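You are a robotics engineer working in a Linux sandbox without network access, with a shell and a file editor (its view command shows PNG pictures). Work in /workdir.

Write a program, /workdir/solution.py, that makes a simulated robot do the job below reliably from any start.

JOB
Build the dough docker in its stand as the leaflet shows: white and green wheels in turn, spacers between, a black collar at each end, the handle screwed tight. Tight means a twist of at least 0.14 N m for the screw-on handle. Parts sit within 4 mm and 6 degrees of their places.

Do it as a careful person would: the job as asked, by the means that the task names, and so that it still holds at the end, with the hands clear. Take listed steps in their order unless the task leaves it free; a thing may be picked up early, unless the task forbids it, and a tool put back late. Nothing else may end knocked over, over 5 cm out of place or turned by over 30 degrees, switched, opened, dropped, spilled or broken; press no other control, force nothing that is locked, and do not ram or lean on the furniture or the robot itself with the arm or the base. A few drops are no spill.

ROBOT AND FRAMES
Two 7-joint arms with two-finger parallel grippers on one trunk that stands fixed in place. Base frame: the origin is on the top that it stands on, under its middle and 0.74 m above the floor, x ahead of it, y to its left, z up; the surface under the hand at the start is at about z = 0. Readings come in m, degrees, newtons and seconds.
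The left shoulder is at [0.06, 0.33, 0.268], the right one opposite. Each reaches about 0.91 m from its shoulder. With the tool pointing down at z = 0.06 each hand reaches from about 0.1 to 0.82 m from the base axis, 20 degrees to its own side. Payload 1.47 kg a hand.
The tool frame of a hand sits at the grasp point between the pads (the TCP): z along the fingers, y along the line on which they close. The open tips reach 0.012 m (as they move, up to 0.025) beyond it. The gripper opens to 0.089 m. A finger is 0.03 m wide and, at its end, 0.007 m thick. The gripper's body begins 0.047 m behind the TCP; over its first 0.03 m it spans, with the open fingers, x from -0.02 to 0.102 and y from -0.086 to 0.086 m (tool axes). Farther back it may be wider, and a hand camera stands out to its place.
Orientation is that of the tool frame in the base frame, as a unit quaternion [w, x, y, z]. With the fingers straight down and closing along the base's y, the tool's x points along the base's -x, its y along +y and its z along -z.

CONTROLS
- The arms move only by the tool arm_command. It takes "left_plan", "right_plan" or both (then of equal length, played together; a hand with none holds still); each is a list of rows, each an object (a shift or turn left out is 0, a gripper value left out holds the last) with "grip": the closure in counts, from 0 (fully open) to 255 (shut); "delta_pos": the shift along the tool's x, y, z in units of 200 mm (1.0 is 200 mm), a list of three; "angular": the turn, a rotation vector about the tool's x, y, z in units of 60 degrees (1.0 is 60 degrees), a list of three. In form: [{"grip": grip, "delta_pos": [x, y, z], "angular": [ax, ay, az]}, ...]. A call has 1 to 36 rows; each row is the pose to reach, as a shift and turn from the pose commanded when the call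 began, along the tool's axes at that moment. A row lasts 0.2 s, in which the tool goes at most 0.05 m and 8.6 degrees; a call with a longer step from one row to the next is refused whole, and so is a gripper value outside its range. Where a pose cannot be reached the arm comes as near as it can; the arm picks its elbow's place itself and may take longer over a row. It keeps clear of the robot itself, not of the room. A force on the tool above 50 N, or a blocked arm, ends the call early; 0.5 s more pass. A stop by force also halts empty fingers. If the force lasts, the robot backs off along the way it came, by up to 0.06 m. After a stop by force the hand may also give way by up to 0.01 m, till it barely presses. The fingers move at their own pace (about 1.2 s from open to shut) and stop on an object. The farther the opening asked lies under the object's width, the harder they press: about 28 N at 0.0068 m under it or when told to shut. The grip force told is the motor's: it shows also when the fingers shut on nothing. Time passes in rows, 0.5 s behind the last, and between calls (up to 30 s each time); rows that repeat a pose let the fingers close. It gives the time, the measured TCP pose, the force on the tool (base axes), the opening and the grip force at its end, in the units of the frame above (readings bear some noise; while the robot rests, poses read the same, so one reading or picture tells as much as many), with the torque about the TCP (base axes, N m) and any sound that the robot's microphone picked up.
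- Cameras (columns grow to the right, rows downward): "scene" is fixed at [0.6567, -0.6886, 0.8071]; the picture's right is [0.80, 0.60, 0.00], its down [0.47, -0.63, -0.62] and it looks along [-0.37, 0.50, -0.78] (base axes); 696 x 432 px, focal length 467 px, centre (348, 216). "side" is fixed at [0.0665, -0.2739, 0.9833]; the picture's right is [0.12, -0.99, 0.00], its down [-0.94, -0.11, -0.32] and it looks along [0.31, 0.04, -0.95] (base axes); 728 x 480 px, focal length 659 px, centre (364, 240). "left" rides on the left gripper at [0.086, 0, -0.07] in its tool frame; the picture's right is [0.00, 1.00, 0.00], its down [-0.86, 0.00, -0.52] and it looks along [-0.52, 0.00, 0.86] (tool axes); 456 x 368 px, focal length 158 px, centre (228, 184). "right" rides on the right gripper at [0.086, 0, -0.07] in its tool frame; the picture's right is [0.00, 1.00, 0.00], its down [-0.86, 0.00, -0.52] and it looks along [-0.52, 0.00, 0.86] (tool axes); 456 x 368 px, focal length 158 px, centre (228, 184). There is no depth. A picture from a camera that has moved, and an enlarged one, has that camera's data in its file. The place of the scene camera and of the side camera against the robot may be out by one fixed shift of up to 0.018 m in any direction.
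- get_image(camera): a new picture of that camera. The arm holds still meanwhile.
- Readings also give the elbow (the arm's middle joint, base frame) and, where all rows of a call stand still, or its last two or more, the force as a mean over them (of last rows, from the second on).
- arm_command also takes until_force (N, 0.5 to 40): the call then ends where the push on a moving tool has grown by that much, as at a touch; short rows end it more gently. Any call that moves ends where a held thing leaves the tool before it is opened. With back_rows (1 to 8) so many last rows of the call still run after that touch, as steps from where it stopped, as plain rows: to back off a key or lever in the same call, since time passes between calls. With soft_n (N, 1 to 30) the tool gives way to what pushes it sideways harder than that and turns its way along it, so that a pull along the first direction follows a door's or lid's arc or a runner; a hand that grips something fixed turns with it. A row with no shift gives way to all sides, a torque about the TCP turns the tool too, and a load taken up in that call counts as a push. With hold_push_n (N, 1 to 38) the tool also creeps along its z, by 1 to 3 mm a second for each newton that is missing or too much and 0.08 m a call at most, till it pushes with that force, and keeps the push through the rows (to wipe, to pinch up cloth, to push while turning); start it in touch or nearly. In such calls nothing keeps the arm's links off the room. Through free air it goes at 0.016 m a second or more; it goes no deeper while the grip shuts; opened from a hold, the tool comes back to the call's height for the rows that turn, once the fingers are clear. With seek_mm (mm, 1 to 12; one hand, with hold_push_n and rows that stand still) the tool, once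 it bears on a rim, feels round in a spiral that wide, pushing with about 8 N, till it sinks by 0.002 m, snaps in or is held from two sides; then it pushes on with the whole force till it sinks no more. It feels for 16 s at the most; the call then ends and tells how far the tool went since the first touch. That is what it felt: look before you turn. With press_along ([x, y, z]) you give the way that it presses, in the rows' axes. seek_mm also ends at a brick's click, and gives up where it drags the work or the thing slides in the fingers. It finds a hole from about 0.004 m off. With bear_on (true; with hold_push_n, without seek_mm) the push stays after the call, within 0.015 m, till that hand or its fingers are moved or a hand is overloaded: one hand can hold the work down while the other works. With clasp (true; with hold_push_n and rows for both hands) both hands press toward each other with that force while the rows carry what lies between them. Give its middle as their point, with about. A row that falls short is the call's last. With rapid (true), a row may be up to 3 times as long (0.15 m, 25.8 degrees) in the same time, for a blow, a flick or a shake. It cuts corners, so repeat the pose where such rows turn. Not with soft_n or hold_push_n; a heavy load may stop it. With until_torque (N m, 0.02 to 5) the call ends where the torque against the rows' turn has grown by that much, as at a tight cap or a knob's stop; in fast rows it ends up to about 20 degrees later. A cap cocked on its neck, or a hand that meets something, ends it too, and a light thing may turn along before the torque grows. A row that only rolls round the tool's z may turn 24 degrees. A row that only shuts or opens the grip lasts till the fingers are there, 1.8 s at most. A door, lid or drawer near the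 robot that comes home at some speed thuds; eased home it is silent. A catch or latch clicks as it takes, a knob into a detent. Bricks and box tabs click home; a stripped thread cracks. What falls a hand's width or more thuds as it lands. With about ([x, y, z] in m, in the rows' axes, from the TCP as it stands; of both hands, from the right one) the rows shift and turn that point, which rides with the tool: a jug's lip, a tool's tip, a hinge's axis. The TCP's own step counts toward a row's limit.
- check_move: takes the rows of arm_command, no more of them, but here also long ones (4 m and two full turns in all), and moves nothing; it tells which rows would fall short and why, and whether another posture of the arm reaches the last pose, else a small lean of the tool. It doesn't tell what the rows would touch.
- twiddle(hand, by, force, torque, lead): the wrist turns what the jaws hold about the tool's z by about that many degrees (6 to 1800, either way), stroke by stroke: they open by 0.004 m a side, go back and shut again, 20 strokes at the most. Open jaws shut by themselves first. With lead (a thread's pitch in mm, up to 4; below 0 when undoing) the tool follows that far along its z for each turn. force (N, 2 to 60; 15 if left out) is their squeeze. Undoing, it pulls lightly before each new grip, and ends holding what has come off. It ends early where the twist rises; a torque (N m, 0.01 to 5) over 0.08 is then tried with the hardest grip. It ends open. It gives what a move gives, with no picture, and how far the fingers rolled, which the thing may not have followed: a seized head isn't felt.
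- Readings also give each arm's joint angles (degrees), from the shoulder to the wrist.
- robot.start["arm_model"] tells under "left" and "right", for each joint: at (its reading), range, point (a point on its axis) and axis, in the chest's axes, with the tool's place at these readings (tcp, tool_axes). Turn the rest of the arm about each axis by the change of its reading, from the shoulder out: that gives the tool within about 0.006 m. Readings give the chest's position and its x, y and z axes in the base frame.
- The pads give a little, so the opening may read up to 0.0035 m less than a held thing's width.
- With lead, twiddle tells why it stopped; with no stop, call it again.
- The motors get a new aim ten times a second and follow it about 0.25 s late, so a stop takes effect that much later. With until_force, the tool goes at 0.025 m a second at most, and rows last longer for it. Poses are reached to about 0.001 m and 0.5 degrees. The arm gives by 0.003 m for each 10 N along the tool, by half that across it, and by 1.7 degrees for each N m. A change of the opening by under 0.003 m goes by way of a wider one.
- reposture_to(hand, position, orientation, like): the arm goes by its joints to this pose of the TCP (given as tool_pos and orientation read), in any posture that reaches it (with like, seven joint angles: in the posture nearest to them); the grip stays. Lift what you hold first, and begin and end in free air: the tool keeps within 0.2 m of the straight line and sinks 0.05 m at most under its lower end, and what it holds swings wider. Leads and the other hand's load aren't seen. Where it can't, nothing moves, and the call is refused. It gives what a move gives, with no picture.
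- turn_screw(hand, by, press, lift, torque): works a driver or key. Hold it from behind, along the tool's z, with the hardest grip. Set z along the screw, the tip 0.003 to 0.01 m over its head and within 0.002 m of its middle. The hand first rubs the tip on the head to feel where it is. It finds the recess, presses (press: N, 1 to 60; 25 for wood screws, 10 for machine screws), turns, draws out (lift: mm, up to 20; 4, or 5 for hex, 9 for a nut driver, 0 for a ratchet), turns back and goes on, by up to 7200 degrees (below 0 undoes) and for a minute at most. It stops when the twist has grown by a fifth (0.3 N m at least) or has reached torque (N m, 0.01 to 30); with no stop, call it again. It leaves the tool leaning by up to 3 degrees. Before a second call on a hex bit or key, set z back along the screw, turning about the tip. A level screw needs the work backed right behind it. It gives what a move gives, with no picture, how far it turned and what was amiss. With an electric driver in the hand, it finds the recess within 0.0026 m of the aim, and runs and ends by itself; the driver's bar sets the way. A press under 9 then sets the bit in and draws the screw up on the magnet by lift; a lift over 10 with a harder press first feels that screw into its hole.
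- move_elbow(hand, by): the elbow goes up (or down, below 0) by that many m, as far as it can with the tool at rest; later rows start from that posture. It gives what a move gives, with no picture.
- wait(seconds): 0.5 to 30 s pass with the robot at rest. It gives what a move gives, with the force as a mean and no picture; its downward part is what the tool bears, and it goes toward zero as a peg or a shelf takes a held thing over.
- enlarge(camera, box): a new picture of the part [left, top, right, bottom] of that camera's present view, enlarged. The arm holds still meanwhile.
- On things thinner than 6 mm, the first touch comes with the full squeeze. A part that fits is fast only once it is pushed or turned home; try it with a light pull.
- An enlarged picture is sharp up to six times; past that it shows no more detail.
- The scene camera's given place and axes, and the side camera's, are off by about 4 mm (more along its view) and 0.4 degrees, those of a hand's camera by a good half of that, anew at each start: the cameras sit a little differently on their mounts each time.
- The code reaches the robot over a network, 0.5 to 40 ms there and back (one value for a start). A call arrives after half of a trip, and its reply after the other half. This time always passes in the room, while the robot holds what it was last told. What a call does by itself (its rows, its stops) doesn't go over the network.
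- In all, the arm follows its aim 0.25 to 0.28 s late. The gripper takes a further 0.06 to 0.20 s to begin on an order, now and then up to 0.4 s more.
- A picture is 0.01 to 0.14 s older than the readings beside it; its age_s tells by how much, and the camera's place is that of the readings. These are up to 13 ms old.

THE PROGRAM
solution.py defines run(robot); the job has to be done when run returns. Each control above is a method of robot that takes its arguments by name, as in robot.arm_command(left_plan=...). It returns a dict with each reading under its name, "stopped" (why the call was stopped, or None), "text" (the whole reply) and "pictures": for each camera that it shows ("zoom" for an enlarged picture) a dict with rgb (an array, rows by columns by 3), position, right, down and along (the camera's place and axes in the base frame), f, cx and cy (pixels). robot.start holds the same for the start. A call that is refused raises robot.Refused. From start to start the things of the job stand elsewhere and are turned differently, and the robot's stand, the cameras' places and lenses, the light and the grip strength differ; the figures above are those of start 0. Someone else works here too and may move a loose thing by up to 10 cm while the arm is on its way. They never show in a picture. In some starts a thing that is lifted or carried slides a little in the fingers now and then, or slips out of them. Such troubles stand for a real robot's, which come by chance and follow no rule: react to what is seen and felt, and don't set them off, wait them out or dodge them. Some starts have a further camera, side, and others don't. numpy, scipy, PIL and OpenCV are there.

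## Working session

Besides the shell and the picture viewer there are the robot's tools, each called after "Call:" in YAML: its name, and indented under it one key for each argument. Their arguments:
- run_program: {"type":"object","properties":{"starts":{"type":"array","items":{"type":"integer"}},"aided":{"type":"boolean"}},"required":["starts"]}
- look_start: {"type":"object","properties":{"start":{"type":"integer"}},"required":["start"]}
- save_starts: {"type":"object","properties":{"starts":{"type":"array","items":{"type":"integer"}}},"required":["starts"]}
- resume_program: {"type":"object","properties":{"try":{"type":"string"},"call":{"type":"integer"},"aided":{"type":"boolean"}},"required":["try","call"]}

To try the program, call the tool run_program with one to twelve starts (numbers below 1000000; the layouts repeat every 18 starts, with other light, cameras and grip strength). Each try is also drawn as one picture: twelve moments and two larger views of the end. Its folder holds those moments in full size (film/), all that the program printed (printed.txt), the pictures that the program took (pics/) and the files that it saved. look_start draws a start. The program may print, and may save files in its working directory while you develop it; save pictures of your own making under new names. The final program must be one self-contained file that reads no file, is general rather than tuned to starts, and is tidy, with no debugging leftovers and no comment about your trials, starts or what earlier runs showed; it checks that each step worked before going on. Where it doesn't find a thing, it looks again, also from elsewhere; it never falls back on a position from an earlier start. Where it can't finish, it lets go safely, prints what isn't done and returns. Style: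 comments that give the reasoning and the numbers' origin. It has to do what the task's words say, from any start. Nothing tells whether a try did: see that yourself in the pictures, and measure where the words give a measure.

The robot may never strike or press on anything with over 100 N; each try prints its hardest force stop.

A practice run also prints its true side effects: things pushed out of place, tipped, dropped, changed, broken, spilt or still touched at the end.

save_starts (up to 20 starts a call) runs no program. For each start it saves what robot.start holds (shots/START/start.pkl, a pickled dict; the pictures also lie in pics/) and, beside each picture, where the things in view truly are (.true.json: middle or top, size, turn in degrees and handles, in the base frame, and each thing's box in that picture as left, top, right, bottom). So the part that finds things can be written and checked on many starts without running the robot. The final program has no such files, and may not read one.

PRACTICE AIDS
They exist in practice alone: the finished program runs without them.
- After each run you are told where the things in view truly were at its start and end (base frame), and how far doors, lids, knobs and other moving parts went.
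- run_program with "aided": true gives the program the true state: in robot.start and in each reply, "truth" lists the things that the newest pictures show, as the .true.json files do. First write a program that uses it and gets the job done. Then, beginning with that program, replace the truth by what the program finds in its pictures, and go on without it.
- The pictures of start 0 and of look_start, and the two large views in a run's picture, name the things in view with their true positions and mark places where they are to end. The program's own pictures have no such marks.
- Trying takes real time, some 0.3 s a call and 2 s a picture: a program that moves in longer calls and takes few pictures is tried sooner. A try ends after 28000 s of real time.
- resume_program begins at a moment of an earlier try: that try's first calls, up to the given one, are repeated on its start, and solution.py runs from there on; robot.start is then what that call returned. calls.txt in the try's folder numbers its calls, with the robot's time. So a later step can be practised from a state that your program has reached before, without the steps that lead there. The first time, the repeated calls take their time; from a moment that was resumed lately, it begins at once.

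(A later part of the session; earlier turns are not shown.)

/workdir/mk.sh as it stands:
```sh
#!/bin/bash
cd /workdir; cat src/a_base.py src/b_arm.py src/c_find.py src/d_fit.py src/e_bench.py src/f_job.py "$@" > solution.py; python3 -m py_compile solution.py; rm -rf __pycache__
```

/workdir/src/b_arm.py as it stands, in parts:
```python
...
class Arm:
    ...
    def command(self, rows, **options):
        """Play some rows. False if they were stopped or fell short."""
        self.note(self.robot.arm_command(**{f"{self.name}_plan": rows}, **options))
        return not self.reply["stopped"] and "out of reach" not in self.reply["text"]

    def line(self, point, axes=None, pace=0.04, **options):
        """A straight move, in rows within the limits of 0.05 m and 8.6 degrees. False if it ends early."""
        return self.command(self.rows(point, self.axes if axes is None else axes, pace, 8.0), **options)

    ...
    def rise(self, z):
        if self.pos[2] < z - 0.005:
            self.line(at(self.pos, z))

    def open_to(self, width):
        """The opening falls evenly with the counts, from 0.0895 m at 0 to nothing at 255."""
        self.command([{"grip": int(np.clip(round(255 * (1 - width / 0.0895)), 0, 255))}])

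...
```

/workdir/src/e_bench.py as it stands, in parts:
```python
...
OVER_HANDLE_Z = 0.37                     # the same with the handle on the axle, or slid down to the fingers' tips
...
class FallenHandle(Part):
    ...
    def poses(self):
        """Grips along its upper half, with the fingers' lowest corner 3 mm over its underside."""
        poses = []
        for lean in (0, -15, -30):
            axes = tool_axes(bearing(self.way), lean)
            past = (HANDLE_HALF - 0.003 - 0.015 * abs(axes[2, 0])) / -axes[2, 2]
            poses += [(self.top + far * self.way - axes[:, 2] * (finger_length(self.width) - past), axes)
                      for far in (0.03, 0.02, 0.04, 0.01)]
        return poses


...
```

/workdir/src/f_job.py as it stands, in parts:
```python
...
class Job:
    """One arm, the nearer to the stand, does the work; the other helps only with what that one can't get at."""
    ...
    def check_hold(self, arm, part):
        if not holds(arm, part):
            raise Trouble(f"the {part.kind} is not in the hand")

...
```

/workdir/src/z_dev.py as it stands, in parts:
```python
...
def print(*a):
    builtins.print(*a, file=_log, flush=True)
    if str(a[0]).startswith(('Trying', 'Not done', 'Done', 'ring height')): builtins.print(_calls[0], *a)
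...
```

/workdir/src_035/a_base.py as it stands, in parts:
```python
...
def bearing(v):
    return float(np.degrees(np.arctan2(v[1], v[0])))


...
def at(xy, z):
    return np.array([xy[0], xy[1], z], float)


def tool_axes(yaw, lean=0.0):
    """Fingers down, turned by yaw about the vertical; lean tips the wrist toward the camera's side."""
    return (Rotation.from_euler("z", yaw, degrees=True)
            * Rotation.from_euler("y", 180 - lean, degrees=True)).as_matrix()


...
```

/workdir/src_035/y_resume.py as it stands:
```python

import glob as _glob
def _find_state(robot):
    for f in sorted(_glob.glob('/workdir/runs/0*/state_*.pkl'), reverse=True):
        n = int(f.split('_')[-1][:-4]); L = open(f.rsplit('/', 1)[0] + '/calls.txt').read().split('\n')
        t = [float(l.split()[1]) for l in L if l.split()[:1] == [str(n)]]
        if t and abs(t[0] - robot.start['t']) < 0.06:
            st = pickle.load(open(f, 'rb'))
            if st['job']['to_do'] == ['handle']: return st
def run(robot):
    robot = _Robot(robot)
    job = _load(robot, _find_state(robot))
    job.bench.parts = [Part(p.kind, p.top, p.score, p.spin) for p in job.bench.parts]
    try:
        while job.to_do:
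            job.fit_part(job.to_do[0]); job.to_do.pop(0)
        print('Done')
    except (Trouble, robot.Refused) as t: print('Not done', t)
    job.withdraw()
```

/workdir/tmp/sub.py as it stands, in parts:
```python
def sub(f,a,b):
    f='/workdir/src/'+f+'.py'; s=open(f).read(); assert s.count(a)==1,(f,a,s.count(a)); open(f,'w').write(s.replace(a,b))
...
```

```bash
cd /workdir && sed -n 250,600p src/f_job.py; cat src/z_dev.py
```

```text
        for place in [None] + self.boards + around:
            if place is not None:
                self.use(self.arms[0], self.boards)
                self.hover(self.working, place, HOVER_Z)
                pic = self.take_stock(self.working, place, 0.2)
                if kind == "handle":
                    self.seek_fallen_handle(pic, place)
            for part in self.candidates(kind):
                if self.plan(part, self.arms):
                    return part
        raise Trouble(f"no {kind} was found within reach")

    def cost(self, arm, tcp, axes):
        """Changing arms, turning the hand and repeating a failure all count against a pose."""
        repeats = sum(arm is other and np.linalg.norm((tcp - place)[:2]) < 0.025 and angle_between(axes, way) < 20
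                      for other, place, way in self.failed)
        return 0.8 * (arm is not self.arms[0]) + angle_between(arm.axes, axes) / 1000 + 0.5 * repeats

    def plan(self, part, arms):
        """Aim at the best grip, if there is one, of an arm that also reaches the axle."""
        options = []
        for arm in arms:
            axle = at(self.bench.stand, HOVER_Z)
            if arm is self.arms[0] or arm.postures([axle], [tool_axes(arm.azimuth(axle) + 180)])[2][0]:
                options += [(merit - self.cost(arm, tcp, axes), arm, tcp, axes)
                            for merit, tcp, axes in self.bench.rank(arm, part.poses(), part.opening, part)]
        self.aim = max(options, key=lambda option: option[0])[1:] if options else None
        return self.aim is not None

    def descend(self, arm, part):
        """Plan the grip and go down till the fingers are just over the part."""
        if not self.plan(part, [arm]):
            raise Trouble(f"there is no room for the hand at the {part.kind}")
        _, tcp, axes = self.aim
        if angle_between(arm.axes, axes) > 20:
            arm.rise(HOVER_Z)
            arm.fly((at(tcp, HOVER_Z), axes))
        if not arm.can_reach(tcp, axes):
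            raise Trouble(f"the {part.kind} is out of reach")
        if not (arm.line(at(tcp, 0.135), axes) and arm.line(tcp + part.headroom * UP, axes, until_force=8)):
            raise Trouble(f"the hand did not get down to the {part.kind}")

    def look_closely(self, arm, part, sight_line):
        """A part may rest on its peg, a board or the table: only one of these fits its size in the picture."""
        pic = arm.look(part.top - (0, 0, 0.4 * part.height), 0.03 + 0.5 * max(part.width, part.height))
        rests = [Part(part.kind, part.top + sight_line * (z - PEG_Z) / sight_line[2], spin=part.spin)
                 for z in (PEG_Z, BOARD_Z, 0)]
        found = best_fit(measure(pic, rest, 0.005) for rest in rests)
        if found[3] < FAIR_FIT and part.kind != "handle":        # a fallen ring may lean on a peg or an edge
            found = best_fit([found] + [measure(pic, rests[1], 0.008, 0.012, 32, yaw) for yaw in range(0, 180, 30)])
        part.top, part.spin, axis, score = found
        if score < POOR_FIT:
            raise Trouble(f"the {part.kind} is not seen clearly from close by")
        if np.linalg.norm(axis[:2]) > 0.1:                       # over 6 degrees: grip it across its slope
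            part.slope = bearing(axis)
            self.descend(arm, part)

    def approach(self, arm, part):
        """Find a part again from right above it and from close by. Gives it, and the TCP and axes for its grip."""
        pic = self.take_stock(arm, part.top, 0.13)
        near = [p for p in self.bench.parts if p.kind == part.kind and np.linalg.norm(p.top - part.top) < 0.025]
        if not near:
            raise Trouble(f"the {part.kind} is no longer where it was")
        part = max(near, key=lambda p: p.score)
        part.top, part.spin, _, _ = measure(pic, part, 0.01)
        self.descend(arm, part)
        self.look_closely(arm, part, part.top - pic["position"])
        yaw = min(part.yaws(), key=lambda y: abs(wrap(y - arm.yaw))) if part.pitch else arm.yaw
        axes = tool_axes(yaw, round(arm.lean, -1))
        part.lean = round(arm.lean, -1)
        return part, part.grasp(axes), axes

    def approach_fallen(self, arm, part):
        """The same for the handle on its side."""
        for _ in range(2):
            middle = part.top + part.height / 2 * part.way
            part, score = measure_fallen(arm.look(middle, 0.055), middle, bearing(part.way))
            if score < POOR_FIT:
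                raise Trouble("the fallen handle is not seen clearly")
            self.bench.parts = [part]
            self.descend(arm, part)
        part.lean = arm.lean + np.degrees(np.arccos(-part.way[2]))
        return part, *self.aim[1:]

    def pick(self, kind):
        """Go to a part of a kind, grip it and lift it."""
        bench = self.bench
        part = self.choose(kind)
        arm, tcp, axes = self.aim
        self.use(arm, self.boards if arm is self.arms[0] else [part.top, bench.stand])
        arm.fly((at(tcp, HOVER_Z), axes))
        arm.open_to(part.opening)
        part, tcp, axes = (self.approach_fallen if isinstance(part, FallenHandle) else self.approach)(arm, part)
        arm.settle(tcp + part.headroom * UP, axes, 0.0012)
        if not arm.line(tcp, axes, until_force=8):
            raise Trouble(f"a finger met something beside the {kind}")
        arm.settle(tcp, axes, 0.0015)
        arm.command([{"grip": 255}])                             # the hardest grip, so that it slides least
        self.check_hold(arm, part)
        bench.parts.remove(part)
        if abs(part.top[2] - part.height - PEG_Z) < 0.002:
            bench.pegs.append(part.top[:2])
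        self.held, self.origin, self.aim = part, (part.top, axes), None
        part.top = arm.axes.T @ (part.top - arm.pos)             # from here on in tool axes
        arm.line(arm.pos + 0.025 * UP, pace=0.0125)              # slowly, till it is off its peg
        arm.rise(part.carry_z)
        self.check_hold(arm, part)

    def check_hold(self, arm, part):
        if not holds(arm, part):
            raise Trouble(f"the {part.kind} is not in the hand")

    # ------------------------------------------------------------ putting it on the axle

    def look_in_hand(self, arm, part):
        """See how a held part sits; it may have slid or tipped between the pads. Gives its spin and its axis."""
        self.check_hold(arm, part)
        top = arm.pos + arm.axes @ part.top
        pic = arm.look(top - 0.15 * part.height * UP, 0.02 + 0.5 * max(part.width, part.height), 1.1 * part.height)
        # It can slide down by some 0.6 of its height before it falls; each fit finds it within 4 mm of its guess.
        guesses = [Part(part.kind, top - slide * UP, spin=arm.yaw) for slide in np.arange(0, 0.6 * part.height, 0.007)]
        ease = 0.13 if part.kind == "handle" else 0              # its long edges agree even when slid along them
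        found = best_fit(measure(pic, guess, 0.008, 0.012, 8, arm.yaw) for guess in guesses)
        if found[3] - ease < FAIR_FIT:
            found = best_fit([found] + [measure(pic, guess, 0.016, 0.018, 32, arm.yaw) for guess in guesses[::2]])
        top, spin, axis, score = found
        if score - ease < POOR_FIT:
            raise Trouble(f"the {part.kind} is not seen clearly in the hand")
        part.top = arm.axes.T @ (top - arm.pos)
        return spin, axis

    def carry_to_axle(self, arm, part):
        """Bring a held part over the tip. Gives its foot in tool axes, and axes that hold it straight."""
        bench = self.bench
        in_line = bearing(bench.back) + 90                       # the leaflet has a pin of each wheel this way
        yaws = Part(part.kind, None, spin=in_line).yaws()
        if part.kind == "handle":                                # a hand on its side has no room toward the shoulder
            yaws = arm.azimuth(arm.tip) + np.array([180] if abs(part.lean) < 30 else [60, 90, 120, 240, 270, 300])
        over = arm.tip + (0, 0, part.height + 0.01)
        for _ in range(3):
            frames = [tool_axes(yaw, part.lean) for yaw in yaws]
            ranked = bench.rank(arm, [(over - axes @ part.top, axes) for axes in frames], part.width)
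            ranked.sort(key=lambda option: self.cost(arm, *option[1:]) - option[0])
            arm.fly(*((at(tcp, part.carry_z), axes) for _, tcp, axes in ranked))
            self.aim = (arm, arm.pos, arm.axes)
            spin, axis = self.look_in_hand(arm, part)
            tilt = np.degrees(np.arcsin(axis[:2] @ heading(arm.yaw)))
            part.lean = arm.lean + tilt * (abs(tilt) > 2.5)      # less than that is the fit's own scatter
            if abs(tilt) < 7:                                    # else lean the hand, and look again
                turn = wrap(in_line - spin, part.pitch) if part.kind in ("white", "green") else 0
                return part.top - part.height * arm.axes.T @ axis, tool_axes(arm.yaw + turn, part.lean)
        raise Trouble(f"the {part.kind} sits askew in the hand")

    def enter(self, arm, part, depth):
        """Lower a held part slowly on to the axle's tip.

        There is no feeling for the hole: the axle is loose in its stand and follows what rubs on it.
        """
        foot, axes = self.carry_to_axle(arm, part)
        nudge = 0.001 * heading(120 * part.misses) * (part.misses > 1)     # two misses: the aim itself may be off
        start = arm.tip + at(nudge, 0.004) - axes @ foot
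        if not arm.line(start + 0.002 * UP, axes, until_force=8):
            raise Trouble(f"the {part.kind} did not come down freely to the axle")
        arm.settle(start, axes, about=foot)
        arm.line(start - (0.004 + depth) * UP, axes, pace=0.0025, until_force=4)
        self.check_hold(arm, part)
        if (arm.pos + arm.axes @ foot)[2] > TIP_Z - 0.003:       # the handle sinks by 5 mm, then meets the thread
            raise Trouble(f"the {part.kind} landed on the axle's rim")
        return start, axes

    def thread(self, arm, part):
        """Lead a ring down the axle as far as the palm or the stack allows, and let it slide home."""
        bench = self.bench
        start, axes = self.enter(arm, part, 0.006)
        # hang: how far the fingers or the ring reach under the TCP; palm: the TCP's height with the tip 5 mm from it.
        hang = max(finger_length(part.width) * -axes[2, 2] + 0.015 * abs(axes[2, 0]), start[2] - TIP_Z - 0.004)
        palm = TIP_Z - (0.042 + (arm.tip - start)[:2] @ axes[:2, 2]) / -axes[2, 2]     # the palm is 0.047 back
        lowest = max(bench.stack_z + hang + 0.002, palm)
        arm.line(at(start, lowest), axes, until_force=8)
        if holds(arm, part) and arm.pos[2] > lowest + 0.005:
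            raise Trouble(f"the {part.kind} does not slide down the axle")
        arm.settle(at(start, arm.pos[2]), axes, 0.0007)          # an axle held askew would flick the ring round
        top = arm.pos + arm.axes @ part.top
        if holds(arm, part) and (top[2] > TIP_Z - 0.002 or ring_offset(arm, part.kind, top) > 0.004):
            raise Trouble(f"the {part.kind} is not round the axle")
        arm.open_to(part.opening)

    def start_thread(self, arm, part):
        """A quarter turn with the carrying grip starts the thread; after that the handle stays on by itself."""
        self.enter(arm, part, 0.011)
        met_thread = arm.reply["stopped"]
        _, axis = self.look_in_hand(arm, part)                   # now, while it can still be lifted off
        foot = arm.pos + arm.axes @ part.top - part.height * axis
        if not met_thread or np.linalg.norm(foot - (arm.tip - 0.005 * UP)) > 0.005:
            raise Trouble("the handle does not sit on the axle's tip")
        if abs(arm.lean) < 30:                                   # a hand on its side has no room to swing round
            arm.swing(arm.tip, -90, until_torque=0.1)
        self.check_hold(arm, part)
        arm.open_to(0.044)

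    def find_on_axle(self, kind):
        """The part as it sits on the stack or on the thread, or None. Looks from here, then from three sides."""
        arm, part = self.working, Part(kind, None)
        if kind == "handle":
            expected = at(arm.tip, HANDLE_SEAT_Z + part.height + 0.003)
            arm.rise(OVER_HANDLE_Z)
        else:
            expected = at(arm.tip, self.bench.stack_z + part.height)
        for roll in (None, 120, 240, 180):
            if roll is not None:
                z, yaw = max(arm.pos[2], HOVER_Z), arm.azimuth(arm.tip) + roll
                aside = max(0.45 * (z - CAMERA[2] - expected[2]) - CAMERA[0], 0)
                self.hover(arm, arm.tip[:2] - aside * heading(yaw), z, [yaw])
            view = arm.pos + arm.axes @ CAMERA - expected
            if not 0.35 * view[2] < np.linalg.norm(view[:2]) < 2 * view[2]:     # too steep a view shows no heights
                continue
            if kind == "handle":
                pic = arm.look(expected - (0, 0, 0.5 * part.height), 0.06)
                top, part.spin, _, score = measure(pic, Part(kind, expected), 0.008)
                part.top = at(arm.tip, height_on_axle(pic, arm.tip, top))
                if score > POOR_FIT and np.linalg.norm(np.cross(part.top - top, unit(view))) < 0.003:
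                    return part
            elif ring_offset(arm, kind, expected) < 0.002:       # one place lower, it would fit 2 to 8 mm off
                return Part(kind, expected)
        return None

    def tighten(self, arm, handle):
        """Run the handle down in half turns till it stiffens, then ease it on to its seat."""
        z = handle.top[2] - 0.02                                 # the pads then lie wholly on its flats
        yaw = min(handle.yaws(), key=lambda yaw: abs(wrap(yaw - arm.azimuth(arm.tip) - 270)))
        arm.open_to(0.044)
        arm.fly((at(arm.tip, OVER_HANDLE_Z), tool_axes(yaw)))
        if not arm.line(at(arm.tip, z), tool_axes(yaw), until_force=8):
            raise Trouble("a finger met the handle")
        for _ in range(24):                                      # twice the thread's length, in half turns
            arm.settle(at(arm.tip, z), tool_axes(arm.yaw), 0.0012)
            arm.command([{"grip": 255}])
            self.check_hold(arm, handle)
            z -= PITCH / 2
            if not arm.roll(-180, 24, until_torque=0.08):        # clear of the torque's noise of about 0.03 N m
                for _ in range(16):                              # such a stop turns the hand back by up to 15 degrees
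                    arm.command([{"angular": [0, 0, 2 / 60]}] * 2)
                    if arm.read("torque")[2] > SEATED:
                        arm.open_to(0.06)
                        return
            arm.open_to(0.044)
            arm.roll(90 + 90 * round(wrap(arm.azimuth(arm.tip) + 180 - arm.yaw) / 90), 24)
        raise Trouble("the handle does not get tight")

    # ------------------------------------------------------------ the whole

    def set_down(self):
        """Put the held part back where it came from, feeling for what it comes to rest on."""
        arm, part, (top, axes) = self.working, self.held, self.origin
        tcp = top - axes @ part.top
        arm.rise(part.carry_z)
        arm.fly((at(tcp, part.carry_z), axes))
        arm.line(tcp + 0.04 * UP, axes)
        arm.settle(tcp + 0.02 * UP, axes)
        arm.line(tcp - PEG_Z * UP, axes, pace=0.0025, until_force=4)
        arm.open_to(part.opening)
        self.held = None

    def back_off(self):
        """Let go of all but a part that is being carried, and go up. Five misses with one grip call for a new one."""
        arm = self.working
        if self.aim is not None:
            self.failed.append(self.aim)
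        self.aim = None
        if self.held is not None and holds(arm, self.held):
            self.held.misses += 1
            if self.held.misses >= 5:
                self.set_down()
        else:
            self.held = None
            self.bench.parts = [part for part in self.bench.parts if self.to_do != ["handle"]]
            if arm.read("finger_force") > 5:
                arm.open_to(max(arm.read("opening") + 0.018, 0.04))
        arm.rise(OVER_HANDLE_Z if self.to_do == ["handle"] else HOVER_Z)

    def fit_part(self, kind):
        """Pick up a part and fit it; after a mishap, look again and have another go."""
        lifted = let_go = False
        for _ in range(12):
            try:
                part = self.find_on_axle(kind) if lifted and self.held is None else None     # it may have landed there
                if part is None and not let_go:                  # once let go round the axle, it can't be elsewhere
                    if self.held is None:
                        self.pick(kind)
                        lifted = True
                    (self.start_thread if kind == "handle" else self.thread)(self.working, self.held)
                    self.held, self.aim, let_go = None, None, True
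                    part = self.find_on_axle(kind)
                if part is None:
                    raise Trouble(f"the {kind} is not seen on the axle")
                if kind == "handle":
                    self.tighten(self.working, part)
                    part = self.find_on_axle(kind)
                    if part is None or abs(part.top[2] - part.height - HANDLE_SEAT_Z) > 0.003:
                        raise Trouble("the handle is not down on its seat")
                else:
                    self.bench.stack_z += part.height
                    self.working.rise(HOVER_Z)
                return
            except (Trouble, self.robot.Refused) as trouble:
                print(f"Trying again: {trouble}.")
                self.back_off()
        raise Trouble(f"the {kind} could not be fitted")

    def build(self):
        """A part leaves the list only once it has been seen in its place."""
        self.survey()
        while self.to_do:
            self.fit_part(self.to_do[0])
            self.to_do.pop(0)

    def withdraw(self):
        """Set down what is still held, right where the hand is if need be, and lift the hand clear."""
        arm = self.working
        if self.held is not None:
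            with suppress(Trouble, self.robot.Refused):
                self.set_down()
        if self.held is not None:
            arm.line(at(arm.pos, 0), until_force=4)
            arm.open_to(self.held.opening)
        if arm is not None:
            arm.rise(0.4)


def run(robot):
    job = Job(robot)
    try:
        job.build()
        print("Done: the docker is built and its handle is tight.")
    except (Trouble, robot.Refused) as trouble:
        print(f"Not done: {trouble}. Still to be fitted: {', '.join(job.to_do)}.")
    with suppress(robot.Refused):
        job.withdraw()


# ---- development only
import time, pickle, copy
np.set_printoptions(precision=4, suppress=True, linewidth=200)
_calls = [0]; _pics = [0]
import builtins
_log = open('log.txt', 'w')
def print(*a):
    builtins.print(*a, file=_log, flush=True)
    if str(a[0]).startswith(('Trying', 'Not done', 'Done', 'ring height')): builtins.print(_calls[0], *a)
_fit = fit
def fit(pic, point, *a, **k):
    t0 = time.time(); r = _fit(pic, point, *a, **k)
    print('   fit', r[0], 'd', ((r[0] - point) * 1000).round(1), 'spin %.1f' % r[1], 'tilt %.1f' % np.degrees(np.arccos(min(1, r[2][2]))), 'score %.2f' % r[3], '%.1fs' % (time.time() - t0))
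    return r
_h = height_on_axle
def height_on_axle(pic, tip, top):
    z = _h(pic, tip, top); print('   ring top', z, 'expected', top[2]); return z
class _Robot:
    def __init__(s, r): s.r = r; s.start = r.start; s.Refused = r.Refused
    def __getattr__(s, n):
        def call(**k):
            try: r = getattr(s.r, n)(**k)
            except s.Refused as e: print('REFUSED', n, e); raise
            _calls[0] += 1
            h = k.get('hand') or k.get('camera') or ('left' if 'left_plan' in k else 'right')
            ex = [l for l in r['text'].split('\n') if not l.startswith(('t:', 'left_', 'right_', 'chest', 'left joints allow', 'right joints allow'))]
            if n in ('enlarge', 'get_image'): _pics[0] += 1; print(_calls[0], n, h, 'pic#%d' % _pics[0])
            elif n == 'check_move': print(_calls[0], n, r['text'][:200])
            else: print(_calls[0], n[:9], h[0], r['t'], r[h + '_tool_pos'], 'F', r[h + '_contact_force'], 'T', r[h + '_torque'][2], 'w', r[h + '_opening'], r[h + '_joint angles'] if n[0] == 'r' else '', ex or '')
            return r
        return call
def _dump(job):
    d = {k: v for k, v in vars(job).items() if k not in ('robot', 'arms', 'bench', 'working', 'held', 'aim', 'origin', 'failed')}
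    return dict(job=d, working=job.working.name, arms=[{k: v for k, v in vars(a).items() if k not in ('robot', 'readings', 'reply')} for a in job.arms],
                bench={k: v for k, v in vars(job.bench).items() if k not in ('arms', 'parts')}, parts=[vars(p) for p in job.bench.parts])
def _load(robot, st):
    def new(cls, d, **k):
        o = cls.__new__(cls); o.__dict__.update(d, **k); return o
    rd = dict(robot.start)
    arms = [new(Arm, a, robot=robot, readings=rd, reply={}) for a in st['arms']]
    bench = new(Bench, st['bench'], arms=arms, parts=[new(Part, p) for p in st['parts']])
    return new(Job, st['job'], robot=robot, arms=arms, bench=bench, held=None, aim=None, origin=None, failed=[], working=[a for a in arms if a.name == st['working']][0])
def _wrap(cls, name):
    f = getattr(cls, name)
    def g(self, *a, **k):
        print('>>', name, *[getattr(x, 'kind', getattr(x, 'name', x)) for x in a if not isinstance(x, list) and (not isinstance(x, np.ndarray) or x.size < 4)])
        if name in ('pick', 'tighten'):
            pickle.dump(_dump(self), open('state_%d.pkl' % _calls[0], 'wb'))
        try: r = f(self, *a, **k)
        except Trouble as e: print('!! TROUBLE', name, e); raise
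        if name == 'find_on_axle': print('   on axle', None if r is None else r.top)
        if name == 'calibrate': print('   tip', a[0].tip, 'shift', a[0].camera_shift * 1000)
        if name == 'take_stock': print('   stock', ' '.join('%s%.2f' % (p.kind[0], p.score) for p in self.bench.parts))
        if name == 'survey': print('   stand', self.bench.stand, self.bench.back, self.bench.leaflet)
        if name == 'plan' and r: g_ = self.aim; print('   plan', g_[0].name, g_[1], 'roll %.0f' % ((bearing(g_[2][:, 1]) - 90 - g_[0].azimuth(g_[1])) % 360), 'lean %.0f' % np.degrees(np.arcsin(-g_[2][2, 0])))
        return r
    setattr(cls, name, g)
for _n in ('survey', 'calibrate', 'take_stock', 'pick', 'plan', 'look_closely', 'look_in_hand', 'carry_to_axle', 'thread', 'enter', 'start_thread', 'find_on_axle', 'withdraw', 'search_boards', 'park', 'tighten', 'back_off', 'set_down', 'seek_fallen_handle', 'approach_fallen'):
    if hasattr(Job, _n): _wrap(Job, _n)
_run = run
def run(robot):
    _run(_Robot(robot))
```

```bash
cd /workdir && ls runs | tail -8; grep -n -A25 "DROP" runs/036*/log.txt | cut -c1-220 | head -60
```

```text
029_start176
030_start172
031_start176
032_start176
033_start162
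034_start164
035_start166
036_start162
26:Trying DROP z 0.116 lean 5
27-14 arm_comma r 456.7 [0.5663, -0.2716, 0.1159] F [0.1, 0.1, 0.3] T 0.03 w 0.0243  
28-15 arm_comma r 457.7 [0.5672, -0.2722, 0.1158] F [0.8, 0.5, -0.1] T 0.01 w 0.034  
29-16 arm_comma r 459.2 [0.5672, -0.2722, 0.1158] F [0.2, -0.3, 0.6] T 0.03 w 0.0239  
30-17 arm_comma r 461.3 [0.5665, -0.2718, 0.3727] F [-0.9, 0.0, -0.4] T 0.0 w 0.0239  
31->> start_thread right handle
32->> enter right handle 0.011
33->> carry_to_axle right handle
34-18 reposture r 462.9 [0.3398, -0.2244, 0.3701] F [-0.2, 0.4, 0.1] T 0.0 w 0.0239 [19.8, -34.0, 0.5, 124.1, 0.4, 89.7, -0.3] 
35->> look_in_hand right handle
36-19 enlarge right pic#3
37-   fit [ 0.3181 -0.2317  0.378 ] d [-21.1  -6.4 -11.3] spin 179.4 tilt 6.0 score 0.33 0.7s
38-   fit [ 0.3453 -0.2217  0.3834] d [6.2 3.6 1. ] spin 177.0 tilt 11.2 score 0.30 1.0s
39-   fit [ 0.3404 -0.2219  0.3715] d [ 1.3  3.4 -3.9] spin 172.8 tilt 10.8 score 0.34 1.1s
40-   fit [ 0.3431 -0.2239  0.3658] d [ 3.9  1.5 -2.5] spin 190.0 tilt 7.2 score 0.36 1.0s
41-   fit [ 0.3362 -0.2261  0.3497] d [ -3.   -0.8 -11.7] spin 180.2 tilt 8.0 score 0.40 1.0s
42-   fit [ 0.337  -0.2254  0.348 ] d [-2.1 -0.1 -6.4] spin 179.0 tilt 6.0 score 0.54 1.0s
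43-   fit [ 0.3364 -0.2257  0.3474] d [-2.7 -0.4  0. ] spin 179.4 tilt 6.4 score 0.54 1.0s
44-   fit [ 0.334  -0.2242  0.3752] d [ -5.1   1.1 -14.2] spin 183.2 tilt 24.0 score 0.30 5.8s
45-   fit [ 0.3379 -0.2221  0.3676] d [-1.2  3.2 -7.7] spin 178.4 tilt 32.0 score 0.34 10.7s
46-   fit [ 0.3469 -0.2228  0.3563] d [ 7.8  2.6 -5.1] spin 181.2 tilt 0.0 score 0.44 9.9s
47-   fit [ 0.3364 -0.2257  0.3474] d [-2.7 -0.4  0. ] spin 179.4 tilt 6.4 score 0.54 7.4s
48-20 arm_comma r 494.7 [0.3466, -0.2231, 0.3431] F [0.6, -0.1, -1.3] T 0.04 w 0.0239  
49-21 arm_comma r 495.4 [0.3451, -0.2235, 0.3396] F [0.0, 0.0, -0.5] T -0.03 w 0.0239  
50-22 arm_comma r 497.3 [0.3448, -0.2232, 0.3297] F [-0.1, 0.8, 0.7] T -0.02 w 0.0239  ["stopped in row 6 (right hand): the force on the tool changed by as much as was asked; the commanded pose now lies on the row's line
51->> look_in_hand right handle
```

```bash
cd /workdir && cat > src/y_hdrop.py <<'EOF'

_pick0 = Job.pick; _dropped = []
def _dropping(self, kind):
    _pick0(self, kind)
    if _dropped: return
    _dropped.append(1)
    arm = self.working
    rng = np.random.default_rng(int(self.robot.start['t'] * 10) + SEED)
    z, lean = rng.uniform(0.14, 0.37), rng.uniform(-7, 7)
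    xy = self.origin[0][:2] + rng.normal(0, 0.012, 2)
    print('Trying DROP z %.3f lean %.0f' % (z, lean))
    arm.line(at(xy, z), tool_axes(arm.yaw, lean)); arm.open_to(0.05); arm.rise(OVER_HANDLE_Z); arm.command([{"grip": 255}])
    self.check_hold(arm, self.held)
Job.pick = _dropping
SEED = 0
EOF
./mk.sh src/z_dev.py src/y_resume.py src/y_hdrop.py
```

```text
(no output)
```

Call:
resume_program:
  try: "024_start162"
  call: 356

```text
start 162: the program ran to its end; ended at 941 s after 133 calls; force stops 0; side effects: none; picture: runs/037_start162/film.png
truly, at the start (base frame, m): end collar middle [0.545, -0.443, 0.025], turned -28.0 degrees; fine pin wheel middle [0.283, -0.027, 0.025], turned -52.0 degrees; spacer middle [0.494, -0.416, 0.025], turned -14.0 degrees; coarse pin wheel middle [0.488, -0.232, 0.025], turned -7.0 degrees; spacer middle [0.442, -0.389, 0.025], turned 0.0 degrees; fine pin wheel middle [0.328, -0.102, 0.025], turned -24.0 degrees; spacer middle [0.391, -0.362, 0.025], turned 14.0 degrees; coarse pin wheel middle [0.524, -0.349, 0.025], turned 21.0 degrees; spacer middle [0.144, -0.105, 0.025], turned -3.0 degrees; fine pin wheel middle [0.208, -0.071, 0.025], turned 4.0 degrees; spacer middle [0.173, -0.155, 0.025], turned 11.0 degrees; coarse pin wheel middle [0.447, -0.309, 0.025], turned 49.0 degrees; spacer middle [0.203, -0.205, 0.025], turned 25.0 degrees; fine pin wheel middle [0.253, -0.146, 0.025], turned 32.0 degrees; end collar middle [0.114, -0.055, 0.025], turned 39.0 degrees; screw-on handle middle [0.565, -0.272, 0.058], turned -28.0 degrees
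truly, at the end (base frame, m): end collar middle [0.339, -0.226, 0.218], turned -27.0 degrees; fine pin wheel middle [0.34, -0.226, 0.208], turned -46.0 degrees; coarse pin wheel middle [0.34, -0.226, 0.151], turned -57.0 degrees; fine pin wheel middle [0.34, -0.226, 0.132], turned -34.0 degrees; coarse pin wheel middle [0.34, -0.226, 0.189], turned 23.0 degrees; fine pin wheel middle [0.34, -0.226, 0.17], turned -4.0 degrees; coarse pin wheel middle [0.34, -0.226, 0.114], turned 23.0 degrees; fine pin wheel middle [0.339, -0.226, 0.095], turned 38.0 degrees; screw-on handle middle [0.573, -0.325, 0.022], turned 17.0 degrees; peg board middle [0.508, -0.327, 0.014], turned -28.0 degrees; docker axle middle [0.34, -0.226, 0.122], turned -45.0 degrees
14 Trying DROP z 0.163 lean 5
18 Trying again: the handle is not in the hand.
39 Trying again: the handle is not seen clearly in the hand.
41 Trying again: the handle is not seen clearly in the hand.
43 Trying again: the handle is not seen clearly in the hand.
45 Trying again: the handle is not seen clearly in the hand.
47 Trying again: the handle is not seen clearly in the hand.
81 Trying again: the handle is not seen clearly in the hand.
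83 Trying again: the handle is not seen clearly in the hand.
85 Trying again: the handle is not seen clearly in the hand.
87 Trying again: the handle is not seen clearly in the hand.
89 Trying again: the handle is not seen clearly in the hand.
121 Trying again: the handle is not seen clearly in the hand.
121 Not done the handle could not be fitted
```

```bash
cd /workdir && sed -n '26,110p' runs/037*/log.txt | cut -c1-200; ls runs/037*/pics | head -30
```

```text
14 arm_comma r 453.8 [0.5615, -0.2724, 0.3684] F [0.6, 0.4, -1.5] T 0.03 w 0.024  
Trying DROP z 0.163 lean 5
15 arm_comma r 455.5 [0.5687, -0.2788, 0.1655] F [0.0, 0.4, 0.3] T -0.04 w 0.024  
16 arm_comma r 456.7 [0.5683, -0.2786, 0.1651] F [0.3, 0.0, 0.0] T -0.04 w 0.05  
17 arm_comma r 458.4 [0.5691, -0.2783, 0.3696] F [0.4, -1.1, -0.5] T 0.03 w 0.05  
18 arm_comma r 459.9 [0.5688, -0.2784, 0.3704] F [0.4, 0.2, 0.1] T 0.01 w 0.0  
Trying again: the handle is not in the hand.
>> back_off
19 arm_comma r 461.5 [0.5688, -0.2784, 0.3704] F [0.1, 0.1, -0.3] T -0.01 w 0.0401  
>> pick handle
20 reposture r 463.1 [0.5047, -0.3304, 0.3199] F [0.5, -0.1, -0.7] T 0.04 w 0.0401 [2.0, -6.8, -2.0, 109.2, -0.1, 77.5, -0.1] 
>> take_stock right [ 0.505 -0.33 ] 0.2
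21 enlarge right pic#3
   stock h0.79 c0.57
>> seek_fallen_handle {'position': array([ 0.5899, -0.3285,  0.3924]), 'right': array([ 0.0005, -1.    , -0.0022]), 'down': array([-0.8552, -0.0016,  0.5182]), 'along': array([-0.5182,  0.0016, -0.855
        [170, 161, 156],
        [171, 161, 156],
        ...,
        [ 98, 105, 116],
        [ 99, 106, 116],
        [ 98, 105, 115]],

       [[171, 163, 157],
        [171, 162, 157],
        [171, 161, 156],
        ...,
        [ 97, 104, 115],
        [ 98, 106, 116],
        [ 97, 105, 115]],

       [[165, 156, 150],
        [173, 163, 157],
        [172, 162, 157],
        ...,
        [ 97, 104, 115],
        [ 97, 105, 115],
        [ 96, 104, 115]],

       ...,

       [[112, 120, 132],
        [112, 120, 132],
        [112, 120, 133],
        ...,
        [ 98,  88,  81],
        [100,  89,  82],
        [100,  88,  82]],

       [[110, 118, 131],
        [111, 119, 132],
        [113, 120, 133],
        ...,
        [ 99,  89,  81],
        [100,  89,  82],
        [101,  89,  83]],

       [[113, 120, 134],
        [111, 119, 132],
        [112, 120, 132],
        ...,
        [101,  90,  83],
        [ 99,  89,  82],
        [100,  89,  82]]], shape=(368, 456, 3), dtype=uint8), 'cast': array([-0.0523, -0.0837])} [ 0.505 -0.33 ]
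22 enlarge right pic#4
   fit [ 0.5724 -0.3264  0.0255] d [ 1.4 -0.4  1.5] spin -3.0 tilt 0.0 score 0.62 1.0s
   fit [ 0.574  -0.3193  0.095 ] d [-1.   4.7  0. ] spin 19.3 tilt 0.0 score 0.41 0.2s
>> plan handle
   plan right [ 0.5805 -0.3527  0.0407] roll 109 lean 0
23 reposture r 467.2 [0.5806, -0.3525, 0.3195] F [0.2, 0.3, 0.0] T -0.02 w 0.0401 [0.6, 8.1, -3.4, 92.1, 0.6, 79.5, 70.1] 
24 arm_comma r 468.5 [0.5805, -0.3525, 0.3196] F [0.2, -0.4, -0.5] T 0.01 w 0.0422  
>> approach_fallen right handle
25 enlarge right pic#5
   fit [ 0.5712 -0.3259  0.0229] d [-1.3  0.5 -2.6] spin -0.4 tilt 1.2 score 0.64 0.8s
>> plan handle
   plan right [ 0.579  -0.3523  0.0376] roll 109 lean 0
26 check_move every row is in reach
27 arm_comma r 470.9 [0.5779, -0.3545, 0.135] F [-0.6, 0.5, -0.2] T -0.01 w 0.0422  
28 arm_comma r 473.4 [0.5794, -0.3507, 0.0869] F [0.0, -0.2, -0.3] T 0.0 w 0.0422  
29 enlarge right pic#6
   fit [ 0.5725 -0.3263  0.0231] d [ 1.3 -0.4  0.2] spin 0.4 tilt 0.8 score 0.56 0.6s
>> plan handle
   plan right [ 0.5805 -0.3526  0.038 ] roll 109 lean 0
30 check_move every row is in reach
31 arm_comma r 475.0 [0.5793, -0.3538, 0.1363] F [0.5, -0.4, 0.0] T 0.01 w 0.0422  
32 arm_comma r 477.5 [0.5802, -0.3511, 0.0873] F [0.0, -0.1, -0.2] T -0.02 w 0.0422  
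403_zoom.json
403_zoom.png
408_zoom.json
408_zoom.png
422_zoom.json
422_zoom.png
423_zoom.json
423_zoom.png
426_zoom.json
426_zoom.png
430_zoom.json
430_zoom.png
441_zoom.json
441_zoom.png
444_zoom.json
444_zoom.png
447_zoom.json
447_zoom.png
453_zoom.json
453_zoom.png
458_zoom.json
458_zoom.png
469_zoom.json
469_zoom.png
471_zoom.json
471_zoom.png
473_zoom.json
473_zoom.png
475_zoom.json
475_zoom.png
```

```bash
cd /workdir && sed -i "s/for x in a if not isinstance(x, list) and/for x in a if not isinstance(x, (list, dict)) and/" src/z_dev.py; sed -n '111,150p' runs/037*/log.txt | cut -c1-200; cat tmp/mont.py; python3 tmp/mont.py tmp/m.png 3 runs/037*/pics/{422,423,426,430,441,444}_zoom.png
```

```text
33 arm_comma r 478.2 [0.5811, -0.3529, 0.0886] F [0.3, -0.5, 0.6] T 0.0 w 0.0422  
34 arm_comma r 480.8 [0.5806, -0.3524, 0.038] F [-0.9, 1.5, -1.2] T 0.02 w 0.0422  
35 arm_comma r 482.3 [0.5804, -0.3524, 0.0379] F [0.8, 0.6, 0.4] T 0.02 w 0.0239  
36 arm_comma r 483.5 [0.5807, -0.3531, 0.0634] F [0.5, -0.2, -0.3] T -0.02 w 0.0239  
37 arm_comma r 485.6 [0.5811, -0.353, 0.3656] F [0.5, -0.3, -1.1] T -0.01 w 0.0239  
>> start_thread right handle
>> enter right handle 0.011
>> carry_to_axle right handle
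38 reposture r 487.7 [0.3446, -0.2402, 0.3696] F [0.4, -0.1, -0.9] T -0.02 w 0.0239 [-13.9, -2.5, -12.3, 129.2, 58.1, 126.2, 43.2] 
>> look_in_hand right handle
39 enlarge right pic#7
   fit [ 0.3379 -0.2231  0.3626] d [-1.5  2.6  3. ] spin 172.4 tilt 0.8 score 0.21 0.9s
   fit [ 0.3356 -0.2357  0.3497] d [ -3.7 -10.   -2.8] spin 180.6 tilt 10.0 score 0.23 1.0s
   fit [ 0.3422 -0.2124  0.3514] d [ 2.8 13.2  5.8] spin 182.6 tilt 0.0 score 0.21 1.0s
   fit [ 0.3332 -0.2349  0.3353] d [-6.2 -9.2 -3.3] spin 176.0 tilt 10.0 score 0.24 0.8s
   fit [ 0.3306 -0.2239  0.3294] d [-8.8  1.8 -2.2] spin 169.8 tilt 14.0 score 0.21 0.6s
   fit [ 0.3301 -0.2249  0.3304] d [-9.2  0.8  5.9] spin 172.4 tilt 10.0 score 0.20 0.7s
   fit [ 0.3434 -0.2114  0.3228] d [ 4.  14.3  5.2] spin 177.0 tilt 15.2 score 0.17 0.7s
   fit [ 0.3406 -0.2226  0.3755] d [ 1.2  3.1 16. ] spin 175.4 tilt 24.0 score 0.34 10.7s
   fit [ 0.326  -0.2241  0.342 ] d [-13.4   1.6  -3.5] spin 176.2 tilt 24.0 score 0.30 10.3s
   fit [ 0.3231 -0.2201  0.3374] d [-16.3   5.6   5.9] spin 182.4 tilt 32.0 score 0.28 3.5s
   fit [ 0.333  -0.2336  0.3231] d [-6.4 -7.9  5.6] spin 177.0 tilt 34.0 score 0.27 4.5s
!! TROUBLE look_in_hand the handle is not seen clearly in the hand
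!! TROUBLE carry_to_axle the handle is not seen clearly in the hand
!! TROUBLE enter the handle is not seen clearly in the hand
!! TROUBLE start_thread the handle is not seen clearly in the hand
Trying again: the handle is not seen clearly in the hand.
>> back_off
>> start_thread right handle
>> enter right handle 0.011
>> carry_to_axle right handle
40 reposture r 518.9 [0.351, -0.2351, 0.3702] F [-0.6, 0.2, -0.8] T -0.01 w 0.0239 [-11.9, 15.7, -0.4, 105.3, 45.8, 140.5, 37.8] 
>> look_in_hand right handle
41 enlarge right pic#8
   fit [ 0.3543 -0.2343  0.3522] d [15.1 -9.1 -8. ] spin 169.4 tilt 0.0 score 0.28 1.3s
   fit [ 0.3329 -0.2247  0.3494] d [-6.3  0.4 -3.8] spin 184.4 tilt 8.0 score 0.28 1.0s
   fit [ 0.3365 -0.2249  0.3462] d [-2.7  0.2  0. ] spin 172.2 tilt 6.0 score 0.28 1.1s
   fit [ 0.3457 -0.2324  0.3411] d [ 6.5 -7.2  2. ] spin 171.0 tilt 24.4 score 0.31 0.8s
   fit [ 0.3496 -0.2328  0.3262] d [10.4 -7.7 -5.9] spin 174.4 tilt 34.0 score 0.28 0.7s
   fit [ 0.3269 -0.2165  0.3291] d [-12.3   8.6   3.9] spin 175.6 tilt 16.0 score 0.24 0.9s
import sys,numpy as np
from PIL import Image, ImageDraw
out=sys.argv[1]; n=int(sys.argv[2]); fs=sys.argv[3:]
ims=[Image.open(f).convert('RGB') for f in fs]
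W=max(i.width for i in ims);H=max(i.height for i in ims)
M=Image.new('RGB',(W*n,H*((len(ims)+n-1)//n)))
for k,i in enumerate(ims):
    ImageDraw.Draw(i).text((2,2),fs[k].split('/')[-1],fill=(255,0,0))
    M.paste(i,(k%n*W,k//n*H))
M.save(out)
```

View /workdir/tmp/m.png

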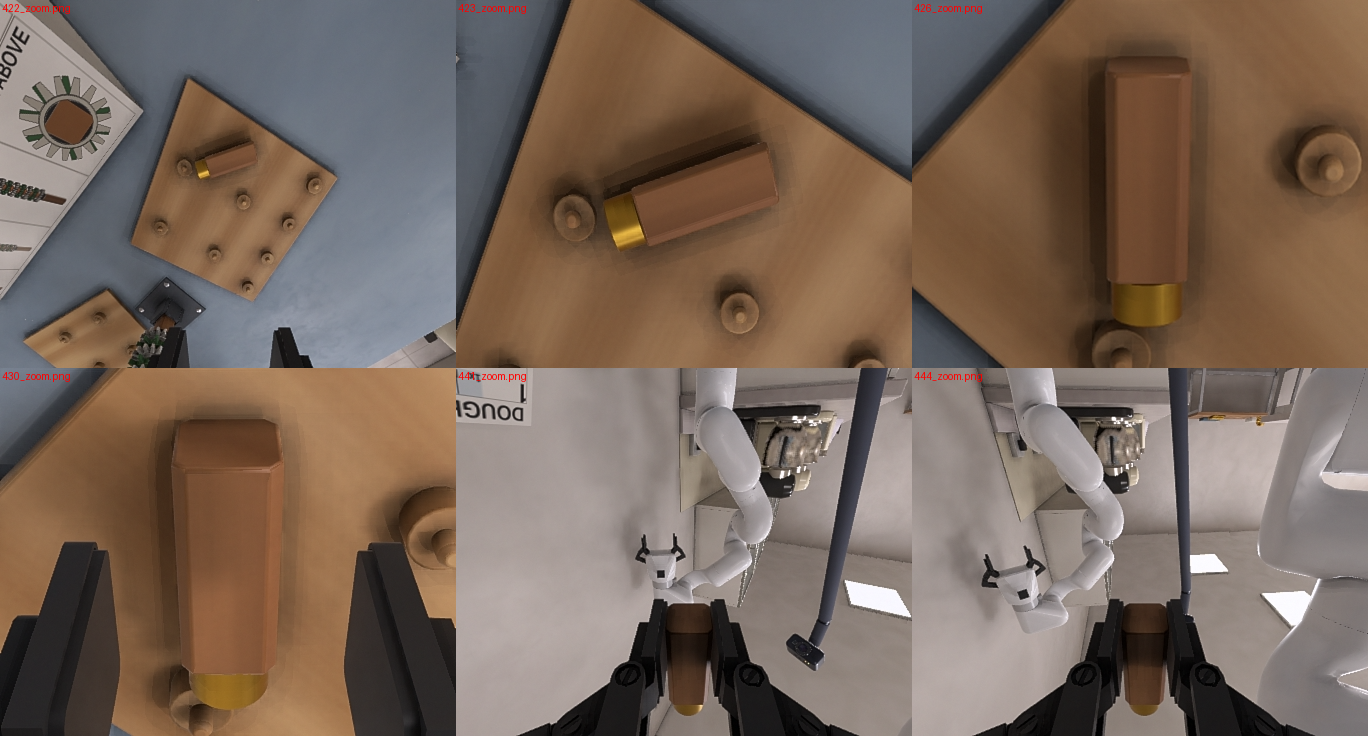

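```bash
cd /workdir && python3 - <<'EOF'
import sys; sys.path.insert(0,'tmp')
from sub import *
sub('src/e_bench.py','axes = tool_axes(bearing(self.way), lean)','axes = tool_axes(bearing(-self.way), lean)')
EOF
./mk.sh src/z_dev.py src/y_resume.py src/y_hdrop.py
```

```text
Traceback (most recent call last):
  File "<stdin>", line 3, in <module>
  File "/workdir/tmp/sub.py", line 2, in sub
    f='/workdir/src/'+f+'.py'; s=open(f).read(); assert s.count(a)==1,(f,a,s.count(a)); open(f,'w').write(s.replace(a,b))
                                 ~~~~^^^
FileNotFoundError: [Errno 2] No such file or directory: '/workdir/src/src/e_bench.py.py'
```

Call:
resume_program:
  try: "024_start162"
  call: 356

```text
start 162: the program ran to its end; ended at 646 s after 150 calls; force stops 0; side effects: none; picture: runs/038_start162/film.png
truly, at the start (base frame, m): end collar middle [0.545, -0.443, 0.025], turned -28.0 degrees; fine pin wheel middle [0.283, -0.027, 0.025], turned -52.0 degrees; spacer middle [0.494, -0.416, 0.025], turned -14.0 degrees; coarse pin wheel middle [0.488, -0.232, 0.025], turned -7.0 degrees; spacer middle [0.442, -0.389, 0.025], turned 0.0 degrees; fine pin wheel middle [0.328, -0.102, 0.025], turned -24.0 degrees; spacer middle [0.391, -0.362, 0.025], turned 14.0 degrees; coarse pin wheel middle [0.524, -0.349, 0.025], turned 21.0 degrees; spacer middle [0.144, -0.105, 0.025], turned -3.0 degrees; fine pin wheel middle [0.208, -0.071, 0.025], turned 4.0 degrees; spacer middle [0.173, -0.155, 0.025], turned 11.0 degrees; coarse pin wheel middle [0.447, -0.309, 0.025], turned 49.0 degrees; spacer middle [0.203, -0.205, 0.025], turned 25.0 degrees; fine pin wheel middle [0.253, -0.146, 0.025], turned 32.0 degrees; end collar middle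 [0.114, -0.055, 0.025], turned 39.0 degrees; screw-on handle middle [0.565, -0.272, 0.058], turned -28.0 degrees
truly, at the end (base frame, m): end collar middle [0.339, -0.226, 0.218], turned -27.0 degrees; fine pin wheel middle [0.34, -0.226, 0.208], turned -46.0 degrees; coarse pin wheel middle [0.34, -0.226, 0.151], turned -57.0 degrees; fine pin wheel middle [0.34, -0.226, 0.132], turned -34.0 degrees; coarse pin wheel middle [0.34, -0.226, 0.189], turned 23.0 degrees; fine pin wheel middle [0.34, -0.226, 0.17], turned -4.0 degrees; coarse pin wheel middle [0.34, -0.226, 0.114], turned 23.0 degrees; fine pin wheel middle [0.339, -0.226, 0.095], turned 38.0 degrees; screw-on handle middle [0.584, -0.322, 0.025], turned 21.0 degrees; peg board middle [0.508, -0.327, 0.014], turned -28.0 degrees; docker axle middle [0.34, -0.226, 0.122], turned -45.0 degrees; docker leaflet middle [0.555, -0.006, 0.133], turned -48.0 degrees
13 Trying DROP z 0.163 lean 5
17 Trying again: the handle is not in the hand.
24 Trying again: the fallen handle is not seen clearly.
31 Trying again: the fallen handle is not seen clearly.
48 Trying again: the handle is not in the hand.
65 Trying again: the handle is not in the hand.
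73 Trying again: the fallen handle is not seen clearly.
84 Trying again: the fallen handle is not seen clearly.
101 Trying again: the handle is not in the hand.
118 Trying again: the handle is not in the hand.
126 Trying again: the fallen handle is not seen clearly.
137 Trying again: the fallen handle is not seen clearly.
148 Trying again: the fallen handle is not seen clearly.
149 Not done the handle could not be fitted
```

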